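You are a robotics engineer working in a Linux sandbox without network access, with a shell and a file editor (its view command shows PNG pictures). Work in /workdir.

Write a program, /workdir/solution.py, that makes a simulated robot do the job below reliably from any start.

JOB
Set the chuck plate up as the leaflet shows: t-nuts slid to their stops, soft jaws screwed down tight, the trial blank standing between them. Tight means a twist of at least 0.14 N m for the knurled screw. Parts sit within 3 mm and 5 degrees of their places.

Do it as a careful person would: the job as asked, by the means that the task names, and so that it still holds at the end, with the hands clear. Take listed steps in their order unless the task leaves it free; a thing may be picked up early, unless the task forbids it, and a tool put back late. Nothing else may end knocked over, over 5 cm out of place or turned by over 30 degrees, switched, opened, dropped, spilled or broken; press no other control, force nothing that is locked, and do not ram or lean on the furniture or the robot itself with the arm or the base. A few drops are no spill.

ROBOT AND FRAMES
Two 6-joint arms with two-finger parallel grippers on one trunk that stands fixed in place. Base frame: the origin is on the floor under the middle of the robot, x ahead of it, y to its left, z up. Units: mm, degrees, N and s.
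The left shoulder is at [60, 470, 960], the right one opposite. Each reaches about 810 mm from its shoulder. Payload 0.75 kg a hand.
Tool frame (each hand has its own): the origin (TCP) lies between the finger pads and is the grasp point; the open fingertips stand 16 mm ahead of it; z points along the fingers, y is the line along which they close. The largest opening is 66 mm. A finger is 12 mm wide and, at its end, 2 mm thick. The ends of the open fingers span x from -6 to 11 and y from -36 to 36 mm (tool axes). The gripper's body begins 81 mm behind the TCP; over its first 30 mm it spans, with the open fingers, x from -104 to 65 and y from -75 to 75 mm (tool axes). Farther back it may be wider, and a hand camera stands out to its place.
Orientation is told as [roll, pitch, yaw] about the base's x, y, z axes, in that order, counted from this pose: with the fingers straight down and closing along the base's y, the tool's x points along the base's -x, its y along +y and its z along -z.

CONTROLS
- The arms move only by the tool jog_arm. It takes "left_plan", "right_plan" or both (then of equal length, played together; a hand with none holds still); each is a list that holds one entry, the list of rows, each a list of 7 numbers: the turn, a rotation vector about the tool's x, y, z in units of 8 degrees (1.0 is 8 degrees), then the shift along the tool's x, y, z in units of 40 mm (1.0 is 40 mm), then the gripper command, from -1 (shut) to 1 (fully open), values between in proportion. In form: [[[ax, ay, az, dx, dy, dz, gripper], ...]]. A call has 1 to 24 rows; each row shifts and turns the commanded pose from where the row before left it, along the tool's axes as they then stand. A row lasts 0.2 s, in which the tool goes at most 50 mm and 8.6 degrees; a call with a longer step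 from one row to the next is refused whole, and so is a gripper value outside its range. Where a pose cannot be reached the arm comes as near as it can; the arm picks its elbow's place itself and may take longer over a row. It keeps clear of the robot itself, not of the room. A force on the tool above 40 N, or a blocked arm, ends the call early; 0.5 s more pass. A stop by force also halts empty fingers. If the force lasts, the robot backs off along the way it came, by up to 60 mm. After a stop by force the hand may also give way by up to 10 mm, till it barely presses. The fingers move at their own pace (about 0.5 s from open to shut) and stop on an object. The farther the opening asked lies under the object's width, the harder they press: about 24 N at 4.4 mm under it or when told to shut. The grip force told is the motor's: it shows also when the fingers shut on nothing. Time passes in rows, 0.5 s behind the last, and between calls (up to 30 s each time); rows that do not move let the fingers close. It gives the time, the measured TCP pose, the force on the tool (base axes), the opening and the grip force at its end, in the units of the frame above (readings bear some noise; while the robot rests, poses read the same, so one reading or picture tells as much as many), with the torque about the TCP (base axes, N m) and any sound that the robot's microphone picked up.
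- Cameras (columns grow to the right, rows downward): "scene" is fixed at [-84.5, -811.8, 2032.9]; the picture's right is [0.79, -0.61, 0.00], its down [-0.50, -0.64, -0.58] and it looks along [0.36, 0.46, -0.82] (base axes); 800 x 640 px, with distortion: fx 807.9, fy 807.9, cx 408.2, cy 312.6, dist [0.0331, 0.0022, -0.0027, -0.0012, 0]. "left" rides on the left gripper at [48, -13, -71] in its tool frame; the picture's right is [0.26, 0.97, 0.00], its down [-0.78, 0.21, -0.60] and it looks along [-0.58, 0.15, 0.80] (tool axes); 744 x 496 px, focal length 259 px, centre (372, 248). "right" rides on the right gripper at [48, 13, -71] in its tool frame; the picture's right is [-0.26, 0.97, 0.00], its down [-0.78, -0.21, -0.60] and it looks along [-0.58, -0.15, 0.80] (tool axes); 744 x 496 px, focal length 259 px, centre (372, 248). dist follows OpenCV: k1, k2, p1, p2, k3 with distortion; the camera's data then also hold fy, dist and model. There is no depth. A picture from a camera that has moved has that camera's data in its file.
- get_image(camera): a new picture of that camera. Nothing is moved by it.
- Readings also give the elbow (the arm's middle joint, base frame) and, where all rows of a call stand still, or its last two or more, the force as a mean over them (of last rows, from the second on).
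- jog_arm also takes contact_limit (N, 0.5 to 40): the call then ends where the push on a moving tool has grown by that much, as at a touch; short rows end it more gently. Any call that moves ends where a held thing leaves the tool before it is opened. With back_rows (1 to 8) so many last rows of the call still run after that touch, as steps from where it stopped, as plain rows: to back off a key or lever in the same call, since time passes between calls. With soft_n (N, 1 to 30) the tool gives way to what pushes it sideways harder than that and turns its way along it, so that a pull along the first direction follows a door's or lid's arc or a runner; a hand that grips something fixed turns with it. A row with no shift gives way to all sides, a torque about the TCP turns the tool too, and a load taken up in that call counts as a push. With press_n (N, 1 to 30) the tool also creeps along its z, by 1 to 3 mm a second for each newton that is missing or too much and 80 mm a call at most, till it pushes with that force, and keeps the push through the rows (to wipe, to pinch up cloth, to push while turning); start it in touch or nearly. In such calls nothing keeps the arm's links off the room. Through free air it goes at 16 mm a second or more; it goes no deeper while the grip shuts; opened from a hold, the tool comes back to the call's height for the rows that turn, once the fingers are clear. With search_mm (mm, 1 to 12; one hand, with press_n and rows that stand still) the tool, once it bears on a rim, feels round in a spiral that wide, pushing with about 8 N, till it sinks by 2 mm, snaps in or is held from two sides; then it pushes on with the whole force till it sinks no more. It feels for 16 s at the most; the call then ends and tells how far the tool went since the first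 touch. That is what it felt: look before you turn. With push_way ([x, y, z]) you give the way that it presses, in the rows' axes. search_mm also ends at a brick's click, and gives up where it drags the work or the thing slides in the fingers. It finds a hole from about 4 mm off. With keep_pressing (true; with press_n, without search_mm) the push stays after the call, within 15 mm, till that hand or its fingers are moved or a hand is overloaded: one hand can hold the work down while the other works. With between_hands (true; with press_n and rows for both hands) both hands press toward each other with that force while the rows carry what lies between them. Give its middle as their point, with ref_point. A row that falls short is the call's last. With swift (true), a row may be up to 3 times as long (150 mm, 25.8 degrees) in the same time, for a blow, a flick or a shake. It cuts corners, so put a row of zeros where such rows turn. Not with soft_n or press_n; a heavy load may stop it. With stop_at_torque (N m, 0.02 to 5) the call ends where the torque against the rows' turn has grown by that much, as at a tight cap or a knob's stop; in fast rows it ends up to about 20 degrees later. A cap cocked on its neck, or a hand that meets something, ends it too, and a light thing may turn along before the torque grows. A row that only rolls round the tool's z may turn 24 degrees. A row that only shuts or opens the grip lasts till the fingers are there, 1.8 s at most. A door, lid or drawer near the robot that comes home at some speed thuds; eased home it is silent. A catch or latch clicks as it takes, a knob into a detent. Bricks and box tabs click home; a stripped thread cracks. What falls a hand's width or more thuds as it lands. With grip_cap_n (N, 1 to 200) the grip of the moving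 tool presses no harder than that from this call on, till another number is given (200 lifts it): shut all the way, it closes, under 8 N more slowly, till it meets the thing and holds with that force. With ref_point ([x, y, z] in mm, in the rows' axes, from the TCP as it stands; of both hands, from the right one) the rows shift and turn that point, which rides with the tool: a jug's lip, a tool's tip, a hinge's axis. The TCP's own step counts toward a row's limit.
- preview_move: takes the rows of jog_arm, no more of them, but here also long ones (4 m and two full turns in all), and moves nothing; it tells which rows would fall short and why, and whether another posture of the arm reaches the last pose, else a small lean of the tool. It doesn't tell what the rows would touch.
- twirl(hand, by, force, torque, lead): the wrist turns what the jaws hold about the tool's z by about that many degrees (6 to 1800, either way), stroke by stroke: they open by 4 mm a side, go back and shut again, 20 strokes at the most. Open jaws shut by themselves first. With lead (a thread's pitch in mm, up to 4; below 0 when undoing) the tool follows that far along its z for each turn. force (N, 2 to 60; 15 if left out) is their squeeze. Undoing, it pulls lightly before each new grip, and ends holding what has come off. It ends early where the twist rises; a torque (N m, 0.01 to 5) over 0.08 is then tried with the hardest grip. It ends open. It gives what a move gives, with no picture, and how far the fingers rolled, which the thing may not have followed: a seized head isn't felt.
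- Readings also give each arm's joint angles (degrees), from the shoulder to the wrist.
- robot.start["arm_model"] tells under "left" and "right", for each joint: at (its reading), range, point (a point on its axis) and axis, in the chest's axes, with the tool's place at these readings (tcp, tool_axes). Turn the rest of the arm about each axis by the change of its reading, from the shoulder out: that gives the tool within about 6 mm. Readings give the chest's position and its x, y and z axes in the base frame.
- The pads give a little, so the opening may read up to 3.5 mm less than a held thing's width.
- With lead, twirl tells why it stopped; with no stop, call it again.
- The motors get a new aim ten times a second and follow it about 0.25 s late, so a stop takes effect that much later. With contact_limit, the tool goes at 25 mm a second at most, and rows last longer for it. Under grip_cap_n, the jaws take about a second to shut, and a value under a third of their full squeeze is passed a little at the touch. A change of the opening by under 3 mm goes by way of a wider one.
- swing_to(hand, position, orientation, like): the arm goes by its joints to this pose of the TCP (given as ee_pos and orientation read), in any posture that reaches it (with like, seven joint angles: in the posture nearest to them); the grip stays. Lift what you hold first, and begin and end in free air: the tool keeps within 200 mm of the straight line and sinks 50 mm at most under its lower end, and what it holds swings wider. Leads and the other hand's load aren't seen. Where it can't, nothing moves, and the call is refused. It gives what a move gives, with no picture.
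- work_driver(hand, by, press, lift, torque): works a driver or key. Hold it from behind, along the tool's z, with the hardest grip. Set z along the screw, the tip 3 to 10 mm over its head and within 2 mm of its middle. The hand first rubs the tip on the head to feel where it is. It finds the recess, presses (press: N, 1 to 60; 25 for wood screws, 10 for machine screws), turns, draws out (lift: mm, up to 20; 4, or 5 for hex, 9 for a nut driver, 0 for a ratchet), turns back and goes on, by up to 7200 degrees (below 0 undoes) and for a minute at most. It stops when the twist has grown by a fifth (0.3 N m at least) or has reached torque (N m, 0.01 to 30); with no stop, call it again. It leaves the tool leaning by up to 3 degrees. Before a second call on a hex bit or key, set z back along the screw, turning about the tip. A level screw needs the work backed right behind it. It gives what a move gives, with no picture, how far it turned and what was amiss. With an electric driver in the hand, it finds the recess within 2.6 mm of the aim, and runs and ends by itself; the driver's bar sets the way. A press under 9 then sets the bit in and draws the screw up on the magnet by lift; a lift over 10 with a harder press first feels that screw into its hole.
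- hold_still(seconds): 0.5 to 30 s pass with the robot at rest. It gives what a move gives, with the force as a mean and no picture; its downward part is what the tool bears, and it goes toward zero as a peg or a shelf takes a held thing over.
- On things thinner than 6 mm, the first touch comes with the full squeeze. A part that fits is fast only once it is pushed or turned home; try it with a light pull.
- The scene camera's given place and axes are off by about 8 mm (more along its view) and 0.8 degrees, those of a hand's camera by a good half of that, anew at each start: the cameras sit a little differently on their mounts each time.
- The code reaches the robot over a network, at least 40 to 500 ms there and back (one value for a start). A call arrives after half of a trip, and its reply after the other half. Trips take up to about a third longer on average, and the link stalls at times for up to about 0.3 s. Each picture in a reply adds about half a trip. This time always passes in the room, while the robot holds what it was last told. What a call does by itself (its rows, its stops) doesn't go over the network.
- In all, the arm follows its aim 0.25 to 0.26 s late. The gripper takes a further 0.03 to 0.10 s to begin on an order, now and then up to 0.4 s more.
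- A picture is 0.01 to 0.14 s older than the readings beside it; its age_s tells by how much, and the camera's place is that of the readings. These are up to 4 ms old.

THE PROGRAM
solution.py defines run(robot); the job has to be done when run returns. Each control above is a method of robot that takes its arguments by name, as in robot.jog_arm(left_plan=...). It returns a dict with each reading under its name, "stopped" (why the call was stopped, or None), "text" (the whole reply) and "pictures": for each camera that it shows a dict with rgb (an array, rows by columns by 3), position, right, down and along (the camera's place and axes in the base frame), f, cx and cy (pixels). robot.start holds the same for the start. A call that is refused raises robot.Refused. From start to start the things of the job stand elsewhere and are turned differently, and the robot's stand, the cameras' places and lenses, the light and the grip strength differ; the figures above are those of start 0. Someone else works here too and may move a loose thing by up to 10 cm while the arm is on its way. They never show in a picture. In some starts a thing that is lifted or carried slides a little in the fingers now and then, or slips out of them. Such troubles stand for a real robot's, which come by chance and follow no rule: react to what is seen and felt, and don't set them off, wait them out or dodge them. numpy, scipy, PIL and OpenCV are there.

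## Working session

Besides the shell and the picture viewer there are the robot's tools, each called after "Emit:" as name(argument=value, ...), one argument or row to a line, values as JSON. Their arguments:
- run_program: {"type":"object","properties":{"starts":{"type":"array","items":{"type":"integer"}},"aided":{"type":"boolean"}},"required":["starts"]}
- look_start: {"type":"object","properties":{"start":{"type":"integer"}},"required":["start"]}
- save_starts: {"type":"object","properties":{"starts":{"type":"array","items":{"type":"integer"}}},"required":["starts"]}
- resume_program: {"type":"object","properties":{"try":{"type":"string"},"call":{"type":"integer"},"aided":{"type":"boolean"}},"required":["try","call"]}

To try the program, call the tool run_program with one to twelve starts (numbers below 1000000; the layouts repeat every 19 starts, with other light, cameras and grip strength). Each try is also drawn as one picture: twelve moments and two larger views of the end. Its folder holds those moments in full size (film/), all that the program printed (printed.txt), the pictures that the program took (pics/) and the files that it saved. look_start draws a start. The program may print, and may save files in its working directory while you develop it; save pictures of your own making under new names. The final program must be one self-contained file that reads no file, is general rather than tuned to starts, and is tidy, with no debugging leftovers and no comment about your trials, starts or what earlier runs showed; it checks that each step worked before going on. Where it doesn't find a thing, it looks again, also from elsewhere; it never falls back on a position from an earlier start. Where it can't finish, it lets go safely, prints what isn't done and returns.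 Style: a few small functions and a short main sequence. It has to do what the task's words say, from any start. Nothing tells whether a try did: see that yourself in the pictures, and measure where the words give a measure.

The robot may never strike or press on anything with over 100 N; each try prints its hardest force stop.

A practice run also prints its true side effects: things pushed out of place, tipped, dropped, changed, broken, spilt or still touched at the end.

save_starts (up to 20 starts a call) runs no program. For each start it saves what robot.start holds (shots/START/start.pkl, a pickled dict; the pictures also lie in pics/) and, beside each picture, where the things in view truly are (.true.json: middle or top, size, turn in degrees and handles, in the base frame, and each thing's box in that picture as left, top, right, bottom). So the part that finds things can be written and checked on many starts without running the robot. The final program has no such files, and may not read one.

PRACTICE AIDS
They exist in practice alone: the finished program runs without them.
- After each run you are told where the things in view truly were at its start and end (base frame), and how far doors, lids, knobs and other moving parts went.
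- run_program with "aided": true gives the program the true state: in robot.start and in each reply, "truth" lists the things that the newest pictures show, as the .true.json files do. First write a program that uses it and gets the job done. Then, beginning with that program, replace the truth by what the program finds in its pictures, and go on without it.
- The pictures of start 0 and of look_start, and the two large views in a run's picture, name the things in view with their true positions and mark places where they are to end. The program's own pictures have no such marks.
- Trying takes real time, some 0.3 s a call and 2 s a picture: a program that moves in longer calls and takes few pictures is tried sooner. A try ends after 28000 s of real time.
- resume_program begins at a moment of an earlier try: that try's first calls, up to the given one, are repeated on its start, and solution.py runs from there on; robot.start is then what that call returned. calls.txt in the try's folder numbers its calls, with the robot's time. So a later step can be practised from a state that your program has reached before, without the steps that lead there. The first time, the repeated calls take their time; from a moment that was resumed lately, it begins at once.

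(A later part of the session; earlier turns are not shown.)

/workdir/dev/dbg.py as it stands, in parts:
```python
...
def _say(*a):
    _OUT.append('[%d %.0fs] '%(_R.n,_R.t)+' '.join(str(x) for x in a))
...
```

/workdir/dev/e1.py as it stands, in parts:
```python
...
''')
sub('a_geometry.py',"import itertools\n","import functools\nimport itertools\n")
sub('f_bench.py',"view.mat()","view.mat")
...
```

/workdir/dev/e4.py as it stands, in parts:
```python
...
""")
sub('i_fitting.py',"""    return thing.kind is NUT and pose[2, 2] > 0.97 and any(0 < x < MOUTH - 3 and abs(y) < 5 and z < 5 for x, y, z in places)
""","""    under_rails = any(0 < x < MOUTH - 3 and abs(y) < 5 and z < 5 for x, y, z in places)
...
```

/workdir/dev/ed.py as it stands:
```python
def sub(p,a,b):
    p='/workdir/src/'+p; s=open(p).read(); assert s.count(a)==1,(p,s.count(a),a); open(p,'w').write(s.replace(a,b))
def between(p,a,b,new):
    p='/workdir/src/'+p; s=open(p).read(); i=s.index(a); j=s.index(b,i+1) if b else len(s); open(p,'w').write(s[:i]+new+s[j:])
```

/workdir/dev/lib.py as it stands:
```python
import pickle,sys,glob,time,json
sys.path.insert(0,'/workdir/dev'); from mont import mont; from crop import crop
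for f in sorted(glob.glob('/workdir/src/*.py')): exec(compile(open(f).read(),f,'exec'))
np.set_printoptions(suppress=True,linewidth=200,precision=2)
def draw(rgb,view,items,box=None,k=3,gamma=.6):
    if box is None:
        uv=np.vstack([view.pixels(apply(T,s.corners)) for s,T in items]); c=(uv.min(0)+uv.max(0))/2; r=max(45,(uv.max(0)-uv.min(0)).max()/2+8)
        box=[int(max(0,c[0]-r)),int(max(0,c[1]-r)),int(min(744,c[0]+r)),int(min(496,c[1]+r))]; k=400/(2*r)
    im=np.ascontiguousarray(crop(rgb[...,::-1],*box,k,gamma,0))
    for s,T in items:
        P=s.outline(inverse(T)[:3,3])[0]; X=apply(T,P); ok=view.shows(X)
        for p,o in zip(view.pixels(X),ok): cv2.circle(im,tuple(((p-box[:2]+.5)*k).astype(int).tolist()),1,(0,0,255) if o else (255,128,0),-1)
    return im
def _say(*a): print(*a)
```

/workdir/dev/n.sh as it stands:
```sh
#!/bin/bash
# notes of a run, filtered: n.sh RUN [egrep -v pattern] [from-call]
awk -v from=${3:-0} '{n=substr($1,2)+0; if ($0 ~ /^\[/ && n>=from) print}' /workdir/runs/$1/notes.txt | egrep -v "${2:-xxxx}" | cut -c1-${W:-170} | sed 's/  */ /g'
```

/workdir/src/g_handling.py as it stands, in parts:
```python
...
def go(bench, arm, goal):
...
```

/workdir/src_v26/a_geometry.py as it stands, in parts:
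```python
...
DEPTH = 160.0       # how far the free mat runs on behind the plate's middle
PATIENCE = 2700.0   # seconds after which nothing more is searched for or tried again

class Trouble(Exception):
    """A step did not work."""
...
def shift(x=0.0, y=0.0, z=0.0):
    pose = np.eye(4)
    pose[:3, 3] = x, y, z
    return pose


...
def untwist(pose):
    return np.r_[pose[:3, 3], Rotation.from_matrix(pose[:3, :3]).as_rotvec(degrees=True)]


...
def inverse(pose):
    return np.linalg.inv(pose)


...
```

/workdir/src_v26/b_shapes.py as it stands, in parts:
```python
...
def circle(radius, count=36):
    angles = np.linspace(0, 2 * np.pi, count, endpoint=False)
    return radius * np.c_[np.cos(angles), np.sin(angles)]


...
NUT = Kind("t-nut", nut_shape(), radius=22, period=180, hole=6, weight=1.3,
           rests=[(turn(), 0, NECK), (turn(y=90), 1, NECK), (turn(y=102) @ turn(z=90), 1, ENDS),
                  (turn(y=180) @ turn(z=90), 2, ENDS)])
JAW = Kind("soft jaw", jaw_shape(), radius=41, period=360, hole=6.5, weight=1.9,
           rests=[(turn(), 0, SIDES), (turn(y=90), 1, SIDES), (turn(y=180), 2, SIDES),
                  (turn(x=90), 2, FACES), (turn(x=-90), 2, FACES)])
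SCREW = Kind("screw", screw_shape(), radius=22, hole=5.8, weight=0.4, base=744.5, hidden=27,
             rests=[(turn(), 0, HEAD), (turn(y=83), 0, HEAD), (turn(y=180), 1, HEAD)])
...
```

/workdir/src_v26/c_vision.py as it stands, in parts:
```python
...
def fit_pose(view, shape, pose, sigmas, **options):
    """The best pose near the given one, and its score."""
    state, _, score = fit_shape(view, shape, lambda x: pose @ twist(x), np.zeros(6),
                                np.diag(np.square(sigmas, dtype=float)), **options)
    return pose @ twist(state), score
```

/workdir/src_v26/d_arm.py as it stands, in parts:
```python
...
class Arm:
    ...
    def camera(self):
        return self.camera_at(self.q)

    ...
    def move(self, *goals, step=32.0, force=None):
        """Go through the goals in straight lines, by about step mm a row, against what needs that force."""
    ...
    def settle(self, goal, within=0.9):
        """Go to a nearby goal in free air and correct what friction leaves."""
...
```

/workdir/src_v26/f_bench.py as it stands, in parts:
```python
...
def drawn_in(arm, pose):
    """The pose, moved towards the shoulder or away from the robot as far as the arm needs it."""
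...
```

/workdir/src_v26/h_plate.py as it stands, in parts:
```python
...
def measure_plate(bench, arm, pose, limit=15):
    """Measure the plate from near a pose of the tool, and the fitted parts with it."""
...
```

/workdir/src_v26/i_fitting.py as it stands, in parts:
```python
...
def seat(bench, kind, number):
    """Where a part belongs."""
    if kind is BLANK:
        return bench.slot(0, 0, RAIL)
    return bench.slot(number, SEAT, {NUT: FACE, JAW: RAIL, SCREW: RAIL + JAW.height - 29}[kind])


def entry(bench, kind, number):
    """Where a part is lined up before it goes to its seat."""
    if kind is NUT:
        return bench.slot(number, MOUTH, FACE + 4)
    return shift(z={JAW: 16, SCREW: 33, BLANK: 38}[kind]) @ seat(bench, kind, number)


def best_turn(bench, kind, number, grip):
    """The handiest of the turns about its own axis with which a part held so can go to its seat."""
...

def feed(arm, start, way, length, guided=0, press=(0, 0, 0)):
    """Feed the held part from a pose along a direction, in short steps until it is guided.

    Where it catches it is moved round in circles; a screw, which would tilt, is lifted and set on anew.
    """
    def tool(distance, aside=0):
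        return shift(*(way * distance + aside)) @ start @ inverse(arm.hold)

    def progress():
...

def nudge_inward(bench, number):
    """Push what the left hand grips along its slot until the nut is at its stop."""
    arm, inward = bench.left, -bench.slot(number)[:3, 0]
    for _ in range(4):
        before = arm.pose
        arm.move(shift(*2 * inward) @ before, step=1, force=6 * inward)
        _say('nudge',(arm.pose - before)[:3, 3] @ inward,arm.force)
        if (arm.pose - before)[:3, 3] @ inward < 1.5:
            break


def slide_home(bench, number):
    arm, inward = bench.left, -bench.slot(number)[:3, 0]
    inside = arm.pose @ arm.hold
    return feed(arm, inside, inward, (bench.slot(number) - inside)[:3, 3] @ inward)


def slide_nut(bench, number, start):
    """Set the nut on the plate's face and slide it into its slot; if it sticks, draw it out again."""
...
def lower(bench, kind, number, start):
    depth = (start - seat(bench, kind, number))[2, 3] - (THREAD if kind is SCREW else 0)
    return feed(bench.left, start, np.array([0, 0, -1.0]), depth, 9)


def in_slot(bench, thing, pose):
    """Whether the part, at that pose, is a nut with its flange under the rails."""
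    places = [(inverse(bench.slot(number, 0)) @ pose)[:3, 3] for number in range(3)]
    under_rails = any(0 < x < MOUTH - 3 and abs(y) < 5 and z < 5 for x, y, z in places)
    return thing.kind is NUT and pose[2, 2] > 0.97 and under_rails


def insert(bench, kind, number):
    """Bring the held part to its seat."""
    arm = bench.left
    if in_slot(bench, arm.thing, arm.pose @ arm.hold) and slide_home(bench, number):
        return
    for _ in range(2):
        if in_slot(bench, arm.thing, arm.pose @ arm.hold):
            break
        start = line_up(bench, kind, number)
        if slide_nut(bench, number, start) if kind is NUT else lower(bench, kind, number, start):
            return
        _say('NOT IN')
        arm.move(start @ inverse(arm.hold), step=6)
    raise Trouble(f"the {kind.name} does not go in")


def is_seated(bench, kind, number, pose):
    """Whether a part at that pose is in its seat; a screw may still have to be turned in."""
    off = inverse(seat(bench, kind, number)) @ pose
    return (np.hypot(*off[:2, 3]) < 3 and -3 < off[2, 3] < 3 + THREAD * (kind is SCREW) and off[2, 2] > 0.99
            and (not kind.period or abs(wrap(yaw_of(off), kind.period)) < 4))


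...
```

View /workdir/runs/026_start123/film.png

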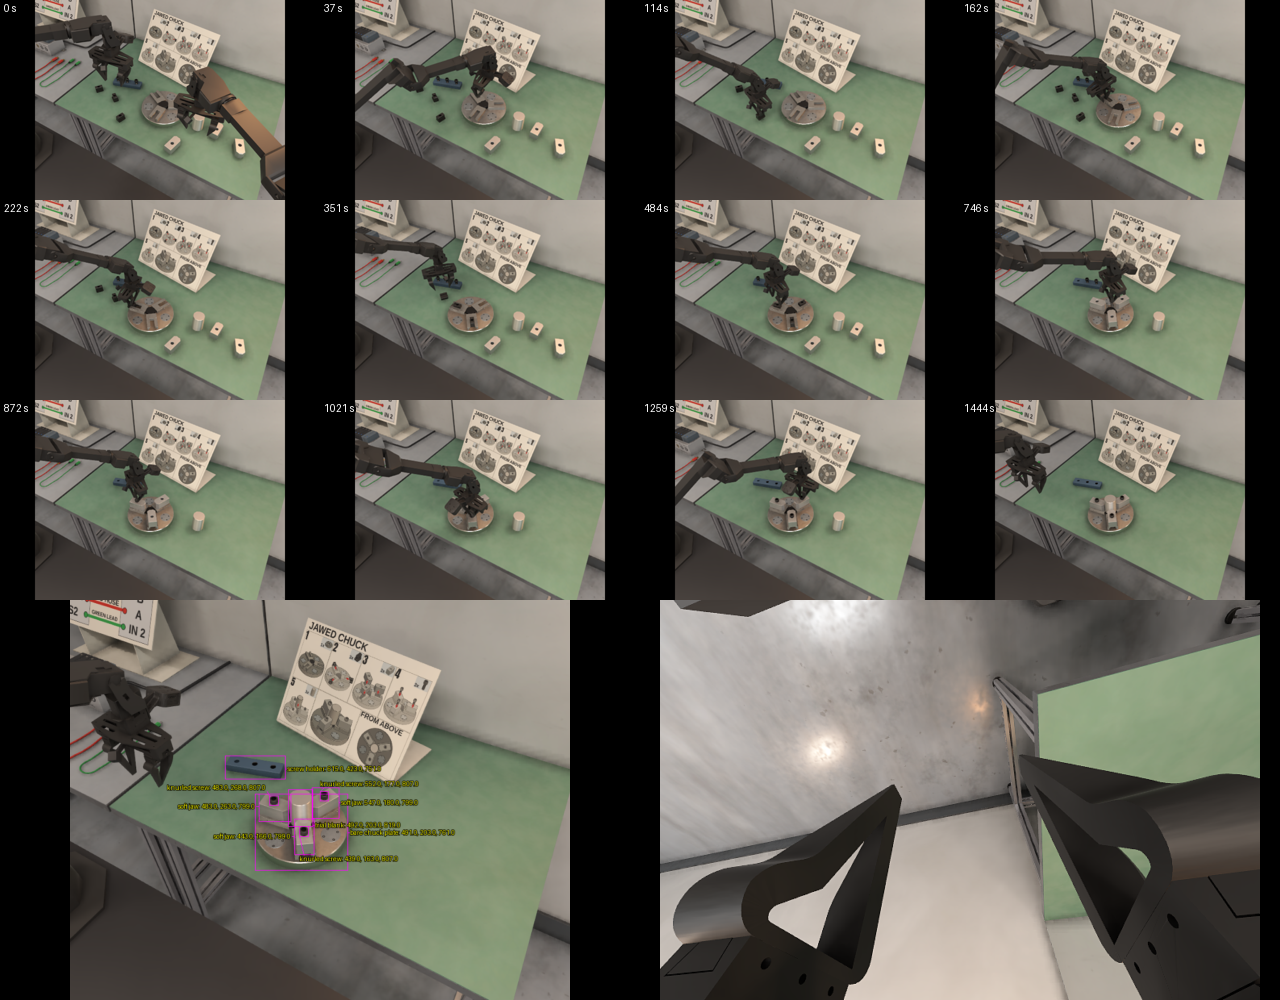

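```bash
cd /workdir/dev; W=170 ./n.sh 026_start132 'track|pull ' 140 | awk '{n=substr($1,2)+0; if (n<365 || (n>470 && n<545)) print}' | cut -c1-150
```

```text
[144 268s] at grip [-0.58 0.12 0.24 -0.04 0.08 0.06]
[145 270s] gap 17.6 18
[148 276s] TROUBLE the left arm: stopped in row 9 (left hand): the held thing left the tool; the commanded pose is now the measured one
[148 276s] DROPPED t-nut [479.6 398.32 758.14]
[157 290s] found t-nut [470.26 438.15 740. ] 149.8 off 0.2 -0.3
[159 292s] found t-nut [470.35 438.46 740. ] 149.7 off 0.3 -0.1
[166 303s] at grip [-0.74 -0.06 0.59 -0.11 0.1 -0. ]
[167 305s] gap 17.6 18
[172 316s] hold t-nut [ 0.02 0. -0.05 0.09 -0.04 -0.04] 0.88 [ 0.2 -0. -0.34 0.18 -0.24 -0.01] 0.89
[172 316s] plate [-0.63 -1.87 0.18] tries 1 from [-80. 40. 24.] [461.44 152.73] -11.7 []
[175 321s] hold t-nut [ 0.04 0.02 -0.02 0.04 -0.13 -0.01] 0.88 [ 0.22 0.02 -0.25 0.09 -0.39 -0.02] 0.89
[179 327s] lined up [ 0.49 0.3 -0.97]
[181 331s] feed 1.8 of 3.7 (16.0) F 0.0 [-0.1 -0.47 1.86] [ 8.4 -5.1 -2.4]
[182 332s] feed 1.9 of 5.3 (16.0) F 0.0 [0.1 0.48 2.37] [10.4 -5.7 -3.3]
[183 334s] feed 4.2 of 5.4 (16.0) F 2.0 [0.32 1.53 1.66] [-2.1 1.6 0.5]
[184 336s] feed 6.2 of 7.7 (16.0) F 2.0 [0.53 2.57 1.75] [ 5.8 -3.1 -1.2]
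[185 337s] feed 9.5 of 9.7 (16.0) F 2.0 [0.46 2.22 1.55] [ 5.2 -2.4 -1.6]
[186 339s] feed 17.4 of 17.5 (16.0) F 2.0 [0.46 2.21 1.77] [ 6.2 -2.7 -1.3]
[187 341s] feed 7.9 of 8.0 (32.6) F 0.0 [0.15 0.74 0.12] [ 4.7 -2.9 -0.9]
[188 343s] feed 16.0 of 15.9 (32.6) F 0.0 [ 0. 0.02 -0.06] [ 4.7 -2.3 -1.5]
[189 344s] feed 23.9 of 24.0 (32.6) F 0.0 [0.13 0.62 0.27] [ 5.1 -3.2 -1.6]
[190 346s] feed 32.2 of 31.9 (32.6) F 0.0 [0.09 0.46 0.08] [ 4.3 -3.4 -1.1]
[191 348s] nudge 1.258335085060768 [11.8 -4.8 -3.1]
[191 348s] FIT t-nut 0
[195 352s] INSPECT t-nut [ 0.58 0.3 0.86 -0.02 -0.1 0.35] 0.89
[199 363s] found t-nut [392.37 343.45 740. ] 31.0 off 4.4 0.5
[201 366s] found t-nut [392.31 343.46 740. ] 30.9 off 0.1 -0.0
[206 374s] at grip [-0.4 -0.46 -0.16 0.03 0.1 -0.14]
[207 376s] gap 17.6 18
[211 383s] hold t-nut [-0.05 -0.08 -0.07 0.06 -0.06 -0.02] 0.75 [ 0.02 -0.1 -0.2 0.09 -0.12 -0.03] 0.76
[211 383s] plate [ 0.57 1.53 -0.06] tries 1 from [ 0. -80. 36.] [462.3 154.11] -11.8 []
[214 388s] hold t-nut [ 0.04 0.01 -0.02 -0.04 -0.02 0.03] 0.74 [ 0.14 0. -0.14 -0.15 -0.13 0.04] 0.73
[217 393s] lined up [-0.15 -0.56 -0.73]
[219 396s] feed 0.8 of 4.4 (16.0) F 0.0 [1.61 0.53 1.25] [-6.4 6.2 5.6]
[220 398s] feed 0.9 of 4.3 (16.0) F 2.0 [1.57 0.52 1.25] [-3. 4.3 3.8]
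[221 400s] feed 1.0 of 4.4 (16.0) F 4.0 [1.62 0.53 1.15] [-5.2 7. 8.8]
[222 401s] feed 0.7 of 4.5 (16.0) F 6.0 [1.67 0.55 1.14] [-5.4 8.4 9.3]
[224 406s] feed 0.7 of 4.0 (16.0) F 2.0 [1.73 0.57 1.1 ] [-6.7 8.1 8.1]
[225 408s] feed 0.8 of 4.2 (16.0) F 4.0 [1.71 0.56 1.12] [-7.9 9.2 5.5]
[226 409s] feed 0.8 of 4.3 (16.0) F 6.0 [1.83 0.6 1.13] [-10.3 12.1 8.1]
[228 414s] feed 0.7 of 4.1 (16.0) F 2.0 [1.92 0.63 1.03] [-4.7 4.9 10.3]
[229 416s] feed 0.7 of 4.2 (16.0) F 4.0 [1.86 0.61 1.12] [-4.3 6.3 6.6]
[230 417s] feed 0.8 of 4.2 (16.0) F 6.0 [1.91 0.63 1.03] [-6.6 8.7 10.5]
[232 422s] feed 0.6 of 4.1 (16.0) F 2.0 [1.18 0.39 1.14] [-5.8 5.7 7.9]
[233 424s] feed 0.7 of 4.1 (16.0) F 4.0 [1.36 0.45 1.26] [-8.1 8.7 5.8]
[234 426s] feed 0.8 of 4.2 (16.0) F 6.0 [1.32 0.43 1.26] [-4.9 7.9 8.2]
[236 431s] feed 8.1 of 8.0 (11.9) F 0.0 [-0.94 -0.31 0.3 ] [ 2.3 -1.9 -2. ]
[237 433s] feed 12.8 of 13.9 (11.9) F 0.0 [-0.22 -0.07 0.58] [ 2.8 -2. -3.5]
[237 433s] NOT IN
[241 439s] hold t-nut [ 0. -0. -0.05 0.01 -0.13 -0. ] 0.75 [ 0.16 -0.03 -0.23 0.03 -0.37 0.02] 0.75
[241 439s] plate [-0.08 -0.07 -0.02] tries 1 from [ 0. -80. 36.] [462.21 154.06] -11.8 []
[244 444s] hold t-nut [-0.25 0.03 -0.05 0.02 -0.37 0. ] 0.39 [ 0.2 -0.03 3.71 -0.17 -0.03 0.11] 0.73
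[248 450s] lined up [ 2.94 -0.49 1.78]
[250 454s] feed 0.7 of 3.2 (16.0) F 0.0 [1.9 0.62 1.43] [-3.1 2.8 1.1]
[251 455s] feed 0.7 of 4.2 (16.0) F 2.0 [1.98 0.65 1.48] [-7.3 7.3 3.9]
[252 457s] feed 0.7 of 4.2 (16.0) F 4.0 [2.02 0.66 1.37] [-3.5 5.8 6.4]
[253 458s] feed 0.9 of 4.2 (16.0) F 6.0 [2.08 0.68 1.27] [-6.2 9. 7.4]
[255 463s] feed 0.8 of 4.3 (16.0) F 2.0 [2.27 0.75 1.14] [-7.3 7.9 5.9]
[256 465s] feed 0.9 of 4.3 (16.0) F 4.0 [2.33 0.77 1.15] [-8.3 8.6 5.4]
[257 466s] feed 0.9 of 4.4 (16.0) F 6.0 [2.33 0.77 1.18] [-7. 10.6 3.8]
[259 471s] feed 0.7 of 4.1 (16.0) F 2.0 [2.03 0.67 1.24] [-5.6 6. 4.1]
[260 473s] feed 0.8 of 4.2 (16.0) F 4.0 [1.79 0.59 1.26] [-6.4 8.2 1.1]
[261 474s] feed 0.8 of 4.3 (16.0) F 6.0 [1.88 0.62 1.26] [-7.2 10.6 3.4]
[263 480s] feed 0.7 of 4.2 (16.0) F 2.0 [1.09 0.36 1.27] [-7.2 6.7 4.5]
[264 481s] feed 0.8 of 4.2 (16.0) F 4.0 [1.33 0.44 1.29] [-9. 9. 2.9]
[265 483s] feed 0.9 of 4.3 (16.0) F 6.0 [1.76 0.58 1.19] [-2.9 7.5 6.8]
[267 488s] feed 6.7 of 8.0 (11.6) F 0.0 [0.7 0.23 1.19] [ 1.8 -1.5 -3.1]
[268 490s] feed 13.5 of 13.6 (11.6) F 0.0 [1.18 0.39 1.18] [ 1.8 -0.4 -2.9]
[268 490s] NOT IN
[269 491s] TROUBLE the t-nut does not go in
[272 496s] hold t-nut [ 0.04 -0.03 -0.06 0.08 -0.07 -0.05] 0.78 [ 0.41 -0.07 -0.59 0.14 -0.51 -0.03] 0.80
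[272 496s] spot [412. 344. 740.] [0. 0. 1.] [0. 0. 1.] 0
[274 500s] down [ 2.14 -0.35 -0.34]
[280 509s] found t-nut [418.27 343.17 740. ] -72.1 off 6.3 -0.2
[282 511s] found t-nut [418.36 343.07 740. ] -72.1 off 0.1 -0.0
[286 518s] at grip [ 0.78 0.35 0.61 0.26 0.01 -0.13]
[287 520s] gap 17.6 18
[291 526s] hold t-nut [-0.02 -0.04 0.03 0.06 -0.17 -0.02] 0.78 [ 0.05 -0.04 0.02 0.13 -0.37 -0.01] 0.77
[291 526s] plate [ 0.09 0.01 -0.04] tries 1 from [ 0. -80. 36.] [462.3 154.04] -11.9 []
[294 530s] hold t-nut [ 0.05 0.03 0.05 -0.01 -0.1 0.04] 0.74 [ 0.07 0.06 0.11 -0.07 -0.22 0.07] 0.74
[298 537s] lined up [ 1.19 -0.87 1.1 ]
[300 540s] feed 0.7 of 4.2 (16.0) F 0.0 [1.79 0.59 1.38] [-6. 5.5 4.4]
[301 542s] feed 0.8 of 4.2 (16.0) F 2.0 [1.87 0.61 1.4 ] [-6.9 7.1 5.5]
[302 543s] feed 0.8 of 4.3 (16.0) F 4.0 [1.65 0.54 1.53] [-9.5 10.4 6.3]
[303 545s] feed 0.9 of 4.3 (16.0) F 6.0 [1.83 0.6 1.43] [-6.1 8.5 9.2]
[305 550s] feed 0.8 of 4.3 (16.0) F 2.0 [1.9 0.62 1.16] [-2.4 4.2 10.2]
[306 551s] feed 0.9 of 4.3 (16.0) F 4.0 [1.99 0.65 1.28] [-9.2 10.2 6.3]
[307 553s] feed 0.9 of 4.4 (16.0) F 6.0 [2.02 0.66 1.3 ] [-9.2 12.7 5.5]
[309 558s] feed 1.0 of 4.4 (16.0) F 2.0 [2.62 0.86 0.97] [-4.5 7.3 13.1]
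[310 560s] feed 1.1 of 4.5 (16.0) F 4.0 [2.53 0.83 1.19] [-9.2 9.9 5.6]
[311 561s] feed 1.1 of 4.6 (16.0) F 6.0 [2.75 0.9 1.07] [-4.7 8.4 12.4]
[313 566s] feed 1.0 of 4.4 (16.0) F 2.0 [2.03 0.66 1.31] [-4.5 4.6 7.7]
[314 568s] feed 1.2 of 4.5 (16.0) F 4.0 [2.07 0.68 1.2 ] [-5. 9.2 12.9]
[315 569s] feed 1.1 of 4.7 (16.0) F 6.0 [2.05 0.67 1.3 ] [-6.8 10.1 7.6]
[317 575s] feed 6.6 of 8.0 (6.0) F 0.0 [-0.6 -0.2 0.58] [ 1.8 -0.1 -2.6]
[317 575s] NOT IN
[321 580s] hold t-nut [ 0.36 0.05 0.13 -0.02 0.42 0.03] 0.46 [ 0.5 -0.07 3.26 -0.03 -1.16 0. ] 0.79
[321 580s] plate [ 0.03 -0.06 -0.03] tries 1 from [ 0. -80. 36.] [462.32 153.98] -11.9 []
[324 585s] hold t-nut [ 0.01 0.01 0.04 -0.05 0.01 0.03] 0.74 [-0.1 0.02 0.25 -0.14 0.1 0.05] 0.73
[327 590s] lined up [-0.18 0.39 -0.13]
[329 594s] feed 0.7 of 4.2 (16.0) F 0.0 [1.85 0.61 1.67] [-6.9 5.6 3.4]
[330 596s] feed 0.9 of 4.2 (16.0) F 2.0 [1.99 0.65 1.67] [-7.8 7.7 6.2]
[331 597s] feed 1.0 of 4.4 (16.0) F 4.0 [2.15 0.7 1.71] [-7.6 9.8 7.9]
[332 599s] feed 1.1 of 4.5 (16.0) F 6.0 [2.37 0.77 1.37] [-5.6 8.4 13.6]
[334 604s] feed 1.0 of 4.3 (16.0) F 2.0 [1.84 0.6 1.38] [-3.8 5.8 6.3]
[335 605s] feed 1.1 of 4.5 (16.0) F 4.0 [1.92 0.63 1.4 ] [-7.5 10. 7.9]
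[336 607s] feed 1.1 of 4.6 (16.0) F 6.0 [2.02 0.66 1.4 ] [-8.9 11.6 6.2]
[338 612s] feed 20.0 of 15.5 (16.0) F 2.0 [-1.74 -0.57 2.11] [-1.7 1.7 -0.4]
[339 614s] feed 6.9 of 8.0 (30.0) F 0.0 [0.59 0.19 0.14] [-2.2 2. -2.8]
[340 615s] feed 14.8 of 14.9 (30.0) F 0.0 [0. 0. 0.21] [-2.6 1. -1.5]
[341 617s] feed 23.1 of 22.8 (30.0) F 0.0 [-0.14 -0.05 0.03] [-2.4 2.2 -1.7]
[342 619s] feed 29.2 of 31.1 (30.0) F 0.0 [ 0.31 0.1 -0.21] [-3.8 2.9 -1.4]
[343 621s] nudge 0.36367724766310794 [-7.4 8.3 -1.6]
[343 621s] FIT t-nut 1
[347 626s] INSPECT t-nut [-0.01 0.37 0.95 -0. 0.01 0.12] 0.91
[350 631s] found t-nut [473.72 297.15 740. ] 73.7 off 0.8 -0.2
[352 633s] found t-nut [473.71 297.11 740. ] 73.6 off 0.0 -0.1
[356 640s] at grip [-0.37 -0.4 -0.14 0.04 0.14 0.05]
[357 642s] gap 17.6 18
[362 652s] hold t-nut [ 0. -0.01 -0.03 0.07 -0.2 0.01] 0.73 [ 0.2 -0. -0.15 0.24 -0.61 0.05] 0.76
[362 652s] plate [ 1.54 -1.38 0. ] tries 1 from [40. 40. 66.] [463.54 152.31] -11.9 []
[471 848s] down [ 1.07 2.71 -0.39]
[479 865s] found soft jaw [407.3 -21.25 740. ] 134.8 off 3.7 -0.5
[481 867s] found soft jaw [407.11 -21.06 740. ] 134.8 off 0.3 -0.0
[487 877s] at grip [ 2.98 1.46 2.83 0. 0.69 -0.14]
[488 878s] gap 34.8 35
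[492 885s] hold soft jaw [ 0.03 -0.02 -0.06 0.03 0.02 0.06] 0.51 [ 0.97 0.08 -0.55 -0.12 -0.07 0.23] 0.72
[492 885s] plate [ 1.04 -0.42 0.06] tries 1 from [ 0. -40. 29.] [462.83 154.03] -11.9 []
[494 889s] hold soft jaw [ 0. 0.07 -0.02 -0.01 0.01 0.06] 0.69 [ 0. 0.08 -0.06 -0.02 0. 0.07] 0.69
[495 891s] lined up [-0.12 0.42 0.3 ]
[496 892s] feed 2.9 of 3.2 (16.0) F 0.0 [0.7 0.84 0. ] [-1.9 1.1 -0.8]
[497 894s] feed 4.3 of 6.4 (16.0) F 0.0 [ 1.3 -0.11 0. ] [-0.7 -0.3 5.7]
[498 896s] feed 4.2 of 7.8 (16.0) F 0.0 [ 1.6 -0.69 0. ] [-1.2 1.9 5.7]
[499 897s] feed 4.6 of 7.7 (16.0) F 2.0 [ 1.47 -0.54 0. ] [-0.4 0.6 7.4]
[501 902s] feed 4.5 of 7.8 (16.0) F 0.0 [ 1.14 -1.21 0. ] [-0.8 0.4 7.3]
[502 904s] feed 4.7 of 8.0 (16.0) F 2.0 [ 1.33 -1.49 0. ] [-1.2 0.7 11.7]
[504 909s] feed 4.7 of 8.2 (16.0) F 0.0 [ 1.29 -1.47 0. ] [-0.2 -1.1 9.3]
[505 911s] feed 4.8 of 8.2 (16.0) F 2.0 [ 1.27 -1.41 0. ] [ 0.4 -0.4 8.9]
[507 916s] feed 5.8 of 9.2 (16.0) F 0.0 [-0.19 -0.6 0. ] [-7.6 5.1 10.2]
[508 917s] feed 5.9 of 9.3 (16.0) F 2.0 [-0.1 -0.64 0. ] [-9.9 5.9 13.5]
[509 921s] NOT IN
[513 927s] hold soft jaw [ 0.03 -0.06 0.12 -0.02 0.2 -0.06] 0.72 [-0.21 -0.02 -0.01 0.04 1. -0.01] 0.72
[513 927s] plate [ 0.01 -0.07 0.01] tries 1 from [ 0. -40. 29.] [462.83 153.95] -11.8 []
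[515 930s] hold soft jaw [-0.1 0.07 0.03 -0. 0.27 0.05] 0.67 [-0.26 0.09 -0.12 0.06 0.79 0.05] 0.70
[517 934s] lined up [ 0.36 -0.23 -0.17]
[518 936s] feed 3.2 of 3.7 (16.0) F 0.0 [ 0.75 -0.14 0. ] [ 0.2 -0.7 -2. ]
[519 937s] feed 5.4 of 6.7 (16.0) F 0.0 [ 0.36 -0.39 0. ] [-0.1 1.6 5.8]
[520 939s] feed 5.6 of 8.9 (16.0) F 0.0 [ 0.32 -0.37 0. ] [-4. 1.7 10.1]
[521 940s] feed 5.8 of 9.1 (16.0) F 2.0 [ 0.34 -0.42 0. ] [-5.7 3.2 11.8]
[523 945s] feed 5.8 of 9.3 (16.0) F 0.0 [-0.06 -0.32 0. ] [-4.6 3.9 4.8]
[524 947s] feed 6.0 of 9.3 (16.0) F 2.0 [ 0.05 -0.44 0. ] [-7.1 4.3 10.3]
[526 952s] feed 6.0 of 9.4 (16.0) F 0.0 [-0.47 -0.32 0. ] [-7.1 4.2 8. ]
[527 954s] feed 6.1 of 9.5 (16.0) F 2.0 [-0.38 -0.27 0. ] [-6.5 4.3 10.6]
[529 959s] feed 15.9 of 17.4 (16.0) F 0.0 [-0.93 0.12 0. ] [-3.7 2.2 4.5]
[530 961s] nudge 0.4302027629490884 [-8.5 9.3 5.1]
[530 961s] FIT soft jaw 1
[534 966s] INSPECT soft jaw [ 0.06 -0.3 -0.01 0.01 -0.09 -0.28] 0.82
[537 970s] INSPECT t-nut [-0.06 -0.92 0.19 -0.07 0.07 0.11] 0.86
[542 981s] found soft jaw [ 545.24 -253.84 740. ] -159.5 off 0.9 0.0
[544 984s] found soft jaw [ 545.25 -253.77 740. ] -159.4 off 0.1 0.1
```

```bash
cd /workdir/dev; cat calls.py; python3 calls.py 026_start123 530 548 left | cut -c1-220
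```

```text
import pickle,sys,numpy as np
st,L=pickle.load(open(f'/workdir/runs/{sys.argv[1]}/log.pkl','rb')); h=sys.argv[4] if len(sys.argv)>4 else 'left'
for i,(k,kw,r) in enumerate(L,1):
    if int(sys.argv[2])<=i<=int(sys.argv[3]):
        if k=='get_image': print(i,'pic'); continue
        pl=kw.get(h+'_plan'); n=len(pl[0]) if pl else 0
        print(i,k[:5],n,'%.1f'%r['time'],r[h+'_ee_pos'],r[h+'_orientation'],'F',r[h+'_wrist_force'],'T',r[h+'_torque'],r[h+'_finger_gap'],r[h+'_grasp_force'],(r['stopped'] or '')[:70],r.get('sound','') )
530 jog_a 2 860.9 [484.4, 266.1, 834.3] [0.6, -0.5, 9.1] F [-4.3, 2.5, 2.0] T [-0.11, -0.11, 0.01] 17.0 32.8  
531 jog_a 2 862.0 [484.4, 265.9, 834.2] [0.7, -0.5, 3.2] F [-4.4, 3.8, 3.3] T [-0.11, -0.09, -0.01] 17.0 33.1  
532 jog_a 2 863.4 [484.4, 265.8, 834.2] [0.7, -0.4, -2.9] F [-4.0, 3.4, 2.5] T [-0.04, -0.18, 0.03] 17.0 32.7  
533 jog_a 2 864.5 [484.3, 265.2, 834.2] [0.8, -0.3, -8.7] F [-3.3, 2.2, 2.9] T [-0.05, 0.06, 0.05] 17.0 33.3  
534 jog_a 2 865.7 [484.2, 265.1, 834.2] [0.8, -0.2, -14.7] F [-4.8, 2.1, 3.4] T [0.08, -0.11, 0.07] 17.0 33.1  
535 jog_a 2 866.8 [484.2, 264.9, 834.2] [0.8, -0.1, -20.7] F [-4.3, 2.4, 1.6] T [0.1, -0.07, 0.12] 17.0 32.8  
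536 jog_a 2 868.0 [484.1, 264.7, 834.2] [0.8, 0.0, -26.1] F [-4.2, 2.6, 1.9] T [0.09, -0.07, 0.17] 17.0 32.4  
537 jog_a 2 869.1 [484.7, 264.5, 834.3] [0.7, -0.1, -32.4] F [-1.2, 2.0, 1.0] T [0.16, 0.01, 0.17] 17.0 32.8  
538 jog_a 2 870.5 [484.8, 264.4, 834.2] [0.7, -0.1, -33.4] F [-2.1, 1.8, 0.8] T [0.04, 0.08, -0.03] 30.0 0.2  
539 jog_a 3 871.8 [482.9, 265.0, 843.5] [1.0, -0.9, -33.4] F [4.4, -2.1, -0.7] T [0.01, 0.09, 0.02] 30.0 0.1  
540 jog_a 4 873.4 [483.5, 266.3, 843.5] [-0.8, -1.2, 42.7] F [2.6, -1.9, -0.8] T [-0.02, 0.01, -0.01] 30.0 0.1  
541 jog_a 2 874.5 [482.6, 268.2, 835.8] [-0.8, -1.0, 42.8] F [0.9, -1.0, 0.2] T [0.0, 0.02, -0.03] 30.0 0.0  
542 jog_a 5 876.2 [482.1, 268.2, 831.7] [-0.6, -1.0, 42.9] F [-5.3, 3.6, 17.5] T [0.05, 0.13, -0.03] 29.2 0.1  
543 jog_a 2 877.2 [482.7, 267.1, 832.3] [-0.7, -1.0, 43.0] F [-1.0, 1.9, 0.4] T [-0.03, -0.02, 0.01] 22.6 0.1 stopped in row 1 (left hand): the force on the tool passed its limit a 
544 jog_a 2 878.3 [483.0, 266.7, 832.3] [-0.8, -1.1, 42.9] F [1.8, -0.5, -0.1] T [-0.09, 0.12, 0.06] 17.0 33.4  
545 jog_a 2 879.7 [483.2, 267.1, 832.4] [-0.8, -1.3, 42.8] F [0.9, 0.5, -1.1] T [-0.03, 0.0, 0.0] 38.1 0.1  
546 jog_a 5 881.4 [486.5, 265.2, 872.6] [-2.0, -1.6, 42.9] F [-0.5, -0.6, -2.1] T [-0.01, -0.05, 0.03] 38.1 0.0  
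547 pic
548 jog_a 2 883.2 [486.2, 265.5, 873.6] [-2.0, -1.5, 43.2] F [1.3, 0.1, -1.2] T [-0.05, -0.02, -0.03] 30.0 0.0  
```

```bash
cd /workdir/dev; cat > st1.py <<'E'
import re,glob,sys
for f in sorted(glob.glob('/workdir/runs/02[346]_start*/notes.txt')):
    out=[];cur=None
    for l in open(f):
        m=re.match(r'\[(\d+) ',l)
        if not m: continue
        n=int(m[1])
        if n>1200: break
        if 'lined up' in l: cur=dict(last=None,r=0,lat=None,first=n)
        elif ' feed ' in l and cur:
            if cur['last'] and n-cur['last']>1: cur['r']+=1
            cur['last']=n
            v=[float(x) for x in re.findall(r'\[([^\]]*)\]',l)[1].split()]
            if '(16.0)' in l or '(26.0)' in l or '(38.0)' in l: cur['lat']=(v[0]**2+v[1]**2)**.5
        elif cur and ('FIT' in l or 'NOT IN' in l):
            out.append('%s%s:%d(%.1f)'%(l.split('FIT')[1].split()[-2][:3] if 'FIT' in l else 'NOT',l.split()[-1] if 'FIT' in l else '',cur['r'],cur['lat'] or 0)); cur=None
    print(f.split('/')[3],' '.join(out))
E
python3 st1.py; grep -h "lined up" ../runs/026_*/notes.txt | sed 's/.*up \[//; s/\]//' | awk '{d=sqrt($1*$1+$2*$2); if (d>1.0) printf "%.1f ", d} END {print NR}'
```

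```text
023_start1 0True:0(0.0) 1True:0(0.2) 2True:0(0.3) 0True:0(0.5) 1True:0(0.4) 2True:0(1.0) 0True:0(0.1) 1True:0(1.0) 2True:0(0.7)
023_start14 0True:0(1.3) 1True:0(0.7) 2True:0(0.6) 0True:0(0.5) 1True:0(1.9) 2True:1(0.6) 0True:0(0.8) 1True:0(0.4) 2True:0(1.2)
023_start41 0True:1(0.8) 1True:0(0.9) 2True:0(1.9) 0True:1(1.9) 1True:0(1.8) 2True:0(0.4) 0True:0(0.6) 1True:0(0.9) 2True:0(0.7) 0True:0(0.8)
023_start8 0True:0(0.2) 1True:0(0.2) 2True:0(0.6) 0True:0(0.5) 1True:0(1.0) 2True:0(1.0) 0True:0(1.4) 1True:0(1.0) 2True:0(0.8) 0True:0(0.6)
024_start1 t-n0:0(1.3) t-n1:0(0.1) t-n2:0(0.0) jaw0:0(0.1) jaw1:0(1.2) jaw2:1(0.9) scr0:0(1.6) scr1:0(0.8) scr2:0(0.9) bla0:0(0.4)
024_start10 t-n0:0(0.1) t-n1:0(0.4) t-n2:2(1.2) jaw0:1(1.4) jaw1:0(1.0) jaw2:2(0.4) scr0:0(1.2) scr1:0(0.9) scr2:0(0.2) bla0:0(0.5)
024_start11 
024_start14 t-n0:0(0.1) t-n1:0(0.8) t-n2:0(0.8) jaw0:0(0.4) jaw1:0(1.1) jaw2:0(0.4) scr0:0(0.9) scr1:0(0.8) scr2:0(0.9) bla0:0(1.0)
024_start16 t-n0:0(0.0) t-n1:0(0.2) t-n2:2(1.7) NOT:3(1.0) jaw0:1(0.2) jaw1:0(0.7)
024_start6 t-n0:0(0.0) t-n1:0(0.7)
026_start116 t-n0:0(0.5) t-n1:0(0.1) t-n2:0(0.7) jaw0:0(0.8) jaw1:0(1.0) jaw2:2(1.2) scr0:0(1.1) scr1:0(2.0) scr2:0(0.6) bla0:0(0.3)
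026_start119 t-n0:0(0.7) t-n1:0(0.2) t-n2:1(0.1) jaw0:1(1.9) jaw1:0(0.9) jaw2:0(0.5) scr0:0(0.8) scr1:0(1.5) scr2:0(0.8) bla0:1(0.6)
026_start121 t-n0:0(1.2) t-n1:0(0.5) t-n2:0(0.4) jaw0:0(1.0) jaw1:0(0.6) jaw2:0(0.8) scr0:0(0.8) scr1:0(1.1) scr2:0(1.0) bla0:0(0.5)
026_start123 t-n0:0(0.2) t-n1:0(0.0) t-n2:0(0.2) jaw0:0(0.6) jaw1:0(0.6) jaw2:0(0.7) scr0:0(0.5) scr1:0(0.7) scr2:0(1.1) bla0:0(1.3)
026_start129 t-n0:0(0.7) t-n1:0(0.4) t-n2:0(0.4) jaw0:0(0.9) jaw1:0(0.8) jaw2:0(1.1) scr0:0(1.1) scr1:0(1.2) scr2:0(0.7) bla0:0(0.6)
026_start132 t-n0:0(2.3) NOT:4(1.4) NOT:4(1.9) NOT:4(2.2) t-n1:2(1.8) t-n2:2(1.8) jaw0:1(1.2) NOT:3(0.6) jaw1:3(0.9) jaw2:0(0.4) scr0:0(1.1) scr1:0(0.8) scr2:0(0.7) bla0:0(1.5)
1.5 3.6 1.5 1.4 1.1 1.9 1.2 1.0 1.3 3.0 1.5 1.0 64
```

```bash
cd /workdir/dev; cat > e6.py <<'E'
from ed import *
between('i_fitting.py','def feed(','def nudge_inward','''def feed(arm, start, way, length, guided=0):
    """Feed the held part from a pose along a direction, in short steps until it is guided.

    Where it catches it is moved round in circles, but not a nut or a screw that has yet to enter.
    """
    def tool(distance, aside=0):
        return shift(*(way * distance + aside)) @ start @ inverse(arm.hold)

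    def progress():
        return (arm.pose @ arm.hold - start)[:3, 3] @ way

    across, catches, force = np.linalg.svd(way[None])[2][1:], 0, 0.0
    while catches < 4:
        before = progress()
        target = min(before + (3.5 if before < guided else 8), length + 2)
        arm.move(tool(target), step=3, force=force * way)
        _say('feed %.1f of %.1f (%.1f) F %.1f'%(progress(),target,length,force),(arm.pose@arm.hold-start)[:3,3]-way*progress(),arm.force)
        if progress() > length - 2.5:
            return True
        if progress() > before + 1.2:
            continue
        if force < (1 if way[2] else 6):
            force += 2.0
            continue
        if progress() < guided and (catches or arm.thing.kind in (NUT, SCREW)):
            break
        catches, force, target = catches + 1, 0.0 if way[2] else 2.0, progress() + 2.5
        ring = circle(0.8 + catches, 10) @ across
        arm.move(*[tool(target, aside) for aside in ring], tool(target), step=4, force=force * way)
    return False


def line_up(bench, kind, number):
    """Bring the held part over where it enters; gives the part's pose for entering."""
    arm = bench.left
    spin = best_turn(bench, kind, number, inverse(arm.hold))
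    if spin is None:
        raise Trouble(f"the {kind.name} is held so that it cannot reach its place")
    measure_plate(bench, arm, entry(bench, kind, number) @ spin @ inverse(arm.hold))
    start = entry(bench, kind, number) @ spin
    go(bench, arm, drawn_in(arm, shift(z=10) @ start @ inverse(arm.hold)))
    view = arm.view()
    if kind is SCREW:
        jaw = bench.fitted[JAW, number]
        pose, score = fit_pose(view, JAW.shape, inverse(arm.camera) @ jaw.pose, (2, 1, 0.3, 0.2, 0.2, 1))
        _say('jaw',untwist(inverse(jaw.pose)@arm.camera@pose),score)
        if score > 0.6:
            start[:2, 3] = (arm.camera @ pose)[:2, 3]
    return start


''')
between('i_fitting.py','def insert(','def is_seated','''def enter(bench, kind, number, start):
    """Try the held part at its entrance and then a little to each side; tells whether it went to its seat."""
    arm = bench.left
    asides = [(0, side) for side in (-1.5, 1.5, -3, 3)] if kind is NUT else circle(1.6, 6)[[0, 3, 1, 4, 2, 5]]
    for aside in (0, 0), *asides:
        there = start @ shift(*aside)
        arm.settle(there @ inverse(arm.hold))
        _say('lined up',(arm.pose@arm.hold-there)[:3,3],aside)
        if slide_nut(bench, number, there) if kind is NUT else lower(bench, kind, number, there):
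            return True
        _say('NOT IN')
        arm.move(shift(z=2) @ there @ inverse(arm.hold), step=6)
        arm.view()
    return False


def insert(bench, kind, number):
    """Bring the held part to its seat."""
    arm = bench.left
    if in_slot(bench, arm.thing, arm.pose @ arm.hold):
        seated = slide_home(bench, number)
    else:
        seated = any(enter(bench, kind, number, line_up(bench, kind, number)) for _ in range(2))
    if not seated:
        raise Trouble(f"the {kind.name} does not go in")


''')
sub('a_geometry.py','PATIENCE = 2700.0','PATIENCE = 3600.0')
E
python3 e6.py; cat jt.py; grep -n "lined up" ../runs/026_*/notes.txt | sed 's/  */ /g' | awk -F'up \\[' '{split($2,a," "); d=sqrt(a[1]*a[1]+a[2]*a[2]); if (d>1.3) print $0}'; grep -n "at grip" ../runs/026_*/notes.txt | sed 's/  */ /g' | awk -F'grip \\[' '{split($2,a," "); d=sqrt(a[1]*a[1]+a[2]*a[2]+a[3]*a[3]/4); if (d>2) print $0}'
```

```text
from lib import *
run,a,b=sys.argv[1],int(sys.argv[2]),int(sys.argv[3]); h=sys.argv[4] if len(sys.argv)>4 else 'left'
sh=shift(60,470 if h=='left' else -470,960)
def pose(p,o):
    t=shift(*p); t[:3,:3]=Rotation.from_euler('xyz',o,degrees=True).as_matrix(); return inverse(sh)@t@DOWN
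st,L=pickle.load(open(f'/workdir/runs/{run}/log.pkl','rb')); aim=None
for i,(k,kw,r) in enumerate(L,1):
    if k=='swing_to' and kw['hand']==h: aim=pose(kw['position'],kw['orientation']); continue
    if k!='jog_arm' or h+'_plan' not in kw or aim is None: continue
    for row in kw[h+'_plan'][0]:
        row=np.array(row); aim=aim@shift(*row[3:6]*40)@turn(*row[:3]*8)
    p=pose(r[h+'_ee_pos'],r[h+'_orientation'])
    if a<=i<=b: print(i,'q',joints(p),'aim-q',joints(aim)-joints(p),'d',(aim-p)[:3,3],r[h+'_wrist_force'],r['text'][:150] if len(sys.argv)>5 else '')
    if r['stopped']: aim=p
../runs/026_start116/notes.txt:52:[107 176s] lined up [-1.01 1.06 -2.3 ]
../runs/026_start119/notes.txt:51:[104 160s] lined up [-2.51 2.61 -3.68]
../runs/026_start119/notes.txt:154:[307 442s] lined up [ 1.54 -0.17 1.57]
../runs/026_start121/notes.txt:106:[210 381s] lined up [-1.35 0.26 -0.17]
../runs/026_start123/notes.txt:124:[274 462s] lined up [-1.15 1.45 -0.92]
../runs/026_start132/notes.txt:128:[248 450s] lined up [ 2.94 -0.49 1.78]
../runs/026_start132/notes.txt:157:[298 537s] lined up [ 1.19 -0.87 1.1 ]
../runs/026_start116/notes.txt:67:[133 210s] at grip [-3.02 -2.01 -0.37 0.18 -0.21 0.19]
../runs/026_start116/notes.txt:272:[753 1118s] at grip [-3.28 -0.44 -2.69 -0.02 -0.79 0.14]
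../runs/026_start121/notes.txt:188:[383 684s] at grip [ 2.43 1.64 1.43 -0.11 0.55 0.12]
../runs/026_start132/notes.txt:261:[487 877s] at grip [ 2.98 1.46 2.83 0. 0.69 -0.14]
../runs/026_start132/notes.txt:406:[982 1784s] at grip [-3.25 -0.23 -2.49 0.12 -0.41 0.04]
```

```bash
cd /workdir/dev; python3 jt.py 026_start119 99 105; echo; python3 jt.py 026_start132 243 249;echo; python3 jt.py 026_start132 481 488; echo; python3 jt.py 026_start116 127 133; echo;  python3 jt.py 026_start116 746 753; echo; python3 jt.py 026_start121 376 383
```

```text
99 q [-43.6   61.66  35.59   5.33  77.75 -17.3 ] aim-q [-0.19 -0.23 -1.84  0.    0.44 -0.25] d [ 3.35 -5.93 12.54] [-4.0, 4.4, -1.0] 
101 q [-43.61  62.86  35.5    5.34  77.07 -17.48] aim-q [-0.18 -0.71 -0.25  0.32 -0.45 -0.11] d [ 2.68 -3.83  9.15] [-2.1, 1.4, -0.5] 
102 q [-43.63  62.99  34.22   5.56  77.14 -17.52] aim-q [-0.21 -3.02 -0.03  0.11 -0.59 -0.07] d [ 5.45 -7.86 32.93] [1.9, -0.2, -2.9] 
103 q [-43.72  62.64  34.93   5.53  76.86 -17.43] aim-q [-0.15 -2.78  0.24 -0.2  -0.4  -0.04] d [ 3.56 -6.63 28.55] [5.0, -5.4, -3.7] 
104 q [-43.71  62.38  36.47   5.38  76.48 -17.55] aim-q [-0.16 -0.31 -1.22 -0.12  0.5  -0.04] d [ 1.62 -4.44  9.82] [2.0, -0.2, -0.4] 
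105 q [-43.79  62.23  36.96   5.39  75.52 -17.69] aim-q [-0.12 -2.75  0.2  -0.12 -0.61  0.07] d [ 4.77 -6.97 28.49] [5.0, -4.8, -2.5] 

243 q [-29.77  26.84 101.81   1.05  50.14  39.76] aim-q [ 0.01 -0.51 -0.13 -0.09  0.1   0.02] d [ 1.45 -1.06  4.33] [0.8, 0.0, -0.6] 
245 q [-29.71  27.81 101.81   0.75  49.5   39.9 ] aim-q [ 0.23 -0.63 -0.09 -0.26 -0.04  0.28] d [ 2.62 -0.29  5.07] [-0.4, -0.4, -0.7] 
246 q [-29.66  27.73 102.01   0.67  49.31  39.71] aim-q [ 0.2  -2.17 -0.19 -0.21  0.1   0.08] d [ 6.01 -2.31 17.  ] [1.9, -1.3, -3.5] 
247 q [-29.59  27.39 102.18   0.63  49.76  39.91] aim-q [ 0.13 -1.94 -0.34 -0.16  0.12  0.26] d [ 6.13 -2.83 15.91] [1.1, -0.9, -3.0] 
248 q [-29.65  27.43 101.62   1.    49.52  39.5 ] aim-q [-0.07 -0.44 -0.63 -0.19 -0.13  0.32] d [ 4.56 -3.75  5.98] [-1.9, 0.9, -0.9] 
249 q [-29.64  28.19 101.69   0.81  48.82  39.62] aim-q [-0.25 -0.26 -0.05 -0.36 -0.19  0.37] d [ 0.11 -3.33  2.19] [0.8, 0.5, 6.8] 

482 q [-55.17  58.88  45.11   2.02  67.52 -12.41] aim-q [ 0.05 -0.67 -0.53 -0.28 -0.09  0.25] d [ 2.33 -4.01 10.09] [-2.3, 3.5, 0.8] 
483 q [-55.29  59.46  44.41   2.    67.02 -12.12] aim-q [-0.11 -0.92 -0.01 -0.23 -0.53 -0.08] d [ 0.97 -4.74 10.13] [-2.1, 2.4, 0.9] 
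484 q [-55.31  61.09  45.44   2.1   64.38 -12.57] aim-q [ 0.22 -0.81  0.23 -0.32 -0.24 -0.13] d [ 2.38 -1.14  7.45] [-1.1, 1.4, 1.2] 
485 q [-55.29  60.68  45.43   1.75  64.43 -12.48] aim-q [ 0.24 -2.43 -0.41 -0.02  0.1   0.11] d [ 7.11 -5.87 28.48] [2.3, -3.0, -0.2] 
486 q [-55.24  61.01  45.06   2.14  64.54 -12.4 ] aim-q [ 0.22 -0.7  -0.09 -0.04  0.03  0.04] d [ 3.31 -0.79  8.01] [-0.3, 1.2, 0.6] 
487 q [-55.07  61.17  45.6    1.82  64.8  -12.41] aim-q [ 0.06 -0.85  0.04 -0.02 -0.21 -0.25] d [ 2.35 -2.42  8.99] [-1.9, 1.8, 0.3] 
488 q [-55.11  61.27  45.41   1.84  64.99 -12.66] aim-q [ 0.11 -0.95  0.23 -0.04 -0.41 -0.  ] d [ 2.75 -2.22  9.09] [0.4, -0.8, 1.8] 

127 q [-30.78  19.56 120.9   -2.64  39.77 -31.26] aim-q [-0.45 -0.41  0.44  0.01 -0.35 -0.61] d [-2.2  -1.79  0.98] [0.0, -0.6, 0.1] 
128 q [-30.89  20.27 121.07  -2.31  38.69 -31.39] aim-q [-0.35 -0.2   0.46 -0.02 -0.41 -0.49] d [-2.34 -1.03 -0.3 ] [0.8, -1.2, 1.1] 
129 q [-31.19  19.69 121.62  -2.32  38.35 -31.87] aim-q [-0.11 -1.3   0.11 -0.32 -0.18 -0.08] d [ 2.42 -3.03  7.58] [2.0, -1.6, -1.9] 
130 q [-30.9   21.75 121.82  -2.57  36.42 -31.24] aim-q [-0.01  0.18  0.08 -0.15 -0.47 -0.28] d [ 0.22 -0.5  -1.34] [0.7, -0.4, 1.2] 
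131 q [-31.1   22.09 121.07  -2.21  36.12 -31.82] aim-q [-0.17 -0.16 -0.69 -0.2  -0.27 -0.04] d [ 5.04 -4.69  3.24] [-1.0, 1.2, 1.1] 
132 q [-31.04  21.65 121.97  -2.25  36.24 -31.73] aim-q [ 0.07 -1.26 -0.01 -0.47  0.09  0.12] d [ 3.   -2.42  7.7 ] [2.0, -1.2, -1.6] 
133 q [-31.04  22.   121.15  -2.54  36.25 -31.31] aim-q [ 0.08 -0.2  -0.59 -0.27 -0.4  -0.23] d [ 5.64 -3.44  3.18] [-2.4, 1.5, 1.2] 


377 q [-14.7   35.7   86.33   0.74  57.02  11.5 ] aim-q [-0.24 -0.23 -0.43  0.03  0.13  0.08] d [ 2.23 -2.57  3.84] [0.9, 0.0, 0.3] 
378 q [-14.48  36.26  86.62   0.59  56.    11.19] aim-q [-0.05 -0.14 -0.56  0.01  0.35 -0.47] d [ 2.5  -1.02  3.66] [1.4, 0.5, 0.8] 
379 q [-14.47  35.95  86.93   0.45  55.92  11.18] aim-q [-0.44 -1.74 -0.67  0.3   0.33 -0.61] d [ 6.5  -4.66 17.73] [3.7, -0.9, -0.9] 
380 q [-14.49  37.18  87.43   0.6   54.27  10.96] aim-q [-0.48  0.11 -0.77  0.23  0.19 -0.55] d [ 3.03 -4.28  2.45] [0.9, -1.0, 1.4] 
381 q [-14.49  37.14  87.53   0.58  54.11  10.97] aim-q [-0.52 -1.61 -0.87  0.26  0.25 -0.62] d [ 7.92 -5.86 17.53] [1.2, -0.5, -1.4] 
382 q [-14.65  37.11  86.98   0.67  53.97  10.65] aim-q [-0.41 -1.58 -1.73  0.2   0.36 -0.37] d [12.7  -6.38 21.48] [0.9, -1.1, -1.7] 
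383 q [-14.45  37.23  87.61   0.79  54.32  10.99] aim-q [-0.18  0.06 -0.92  0.06  0.65 -0.16] d [ 3.07 -2.11  3.51] [0.4, 0.1, 0.8] 
```

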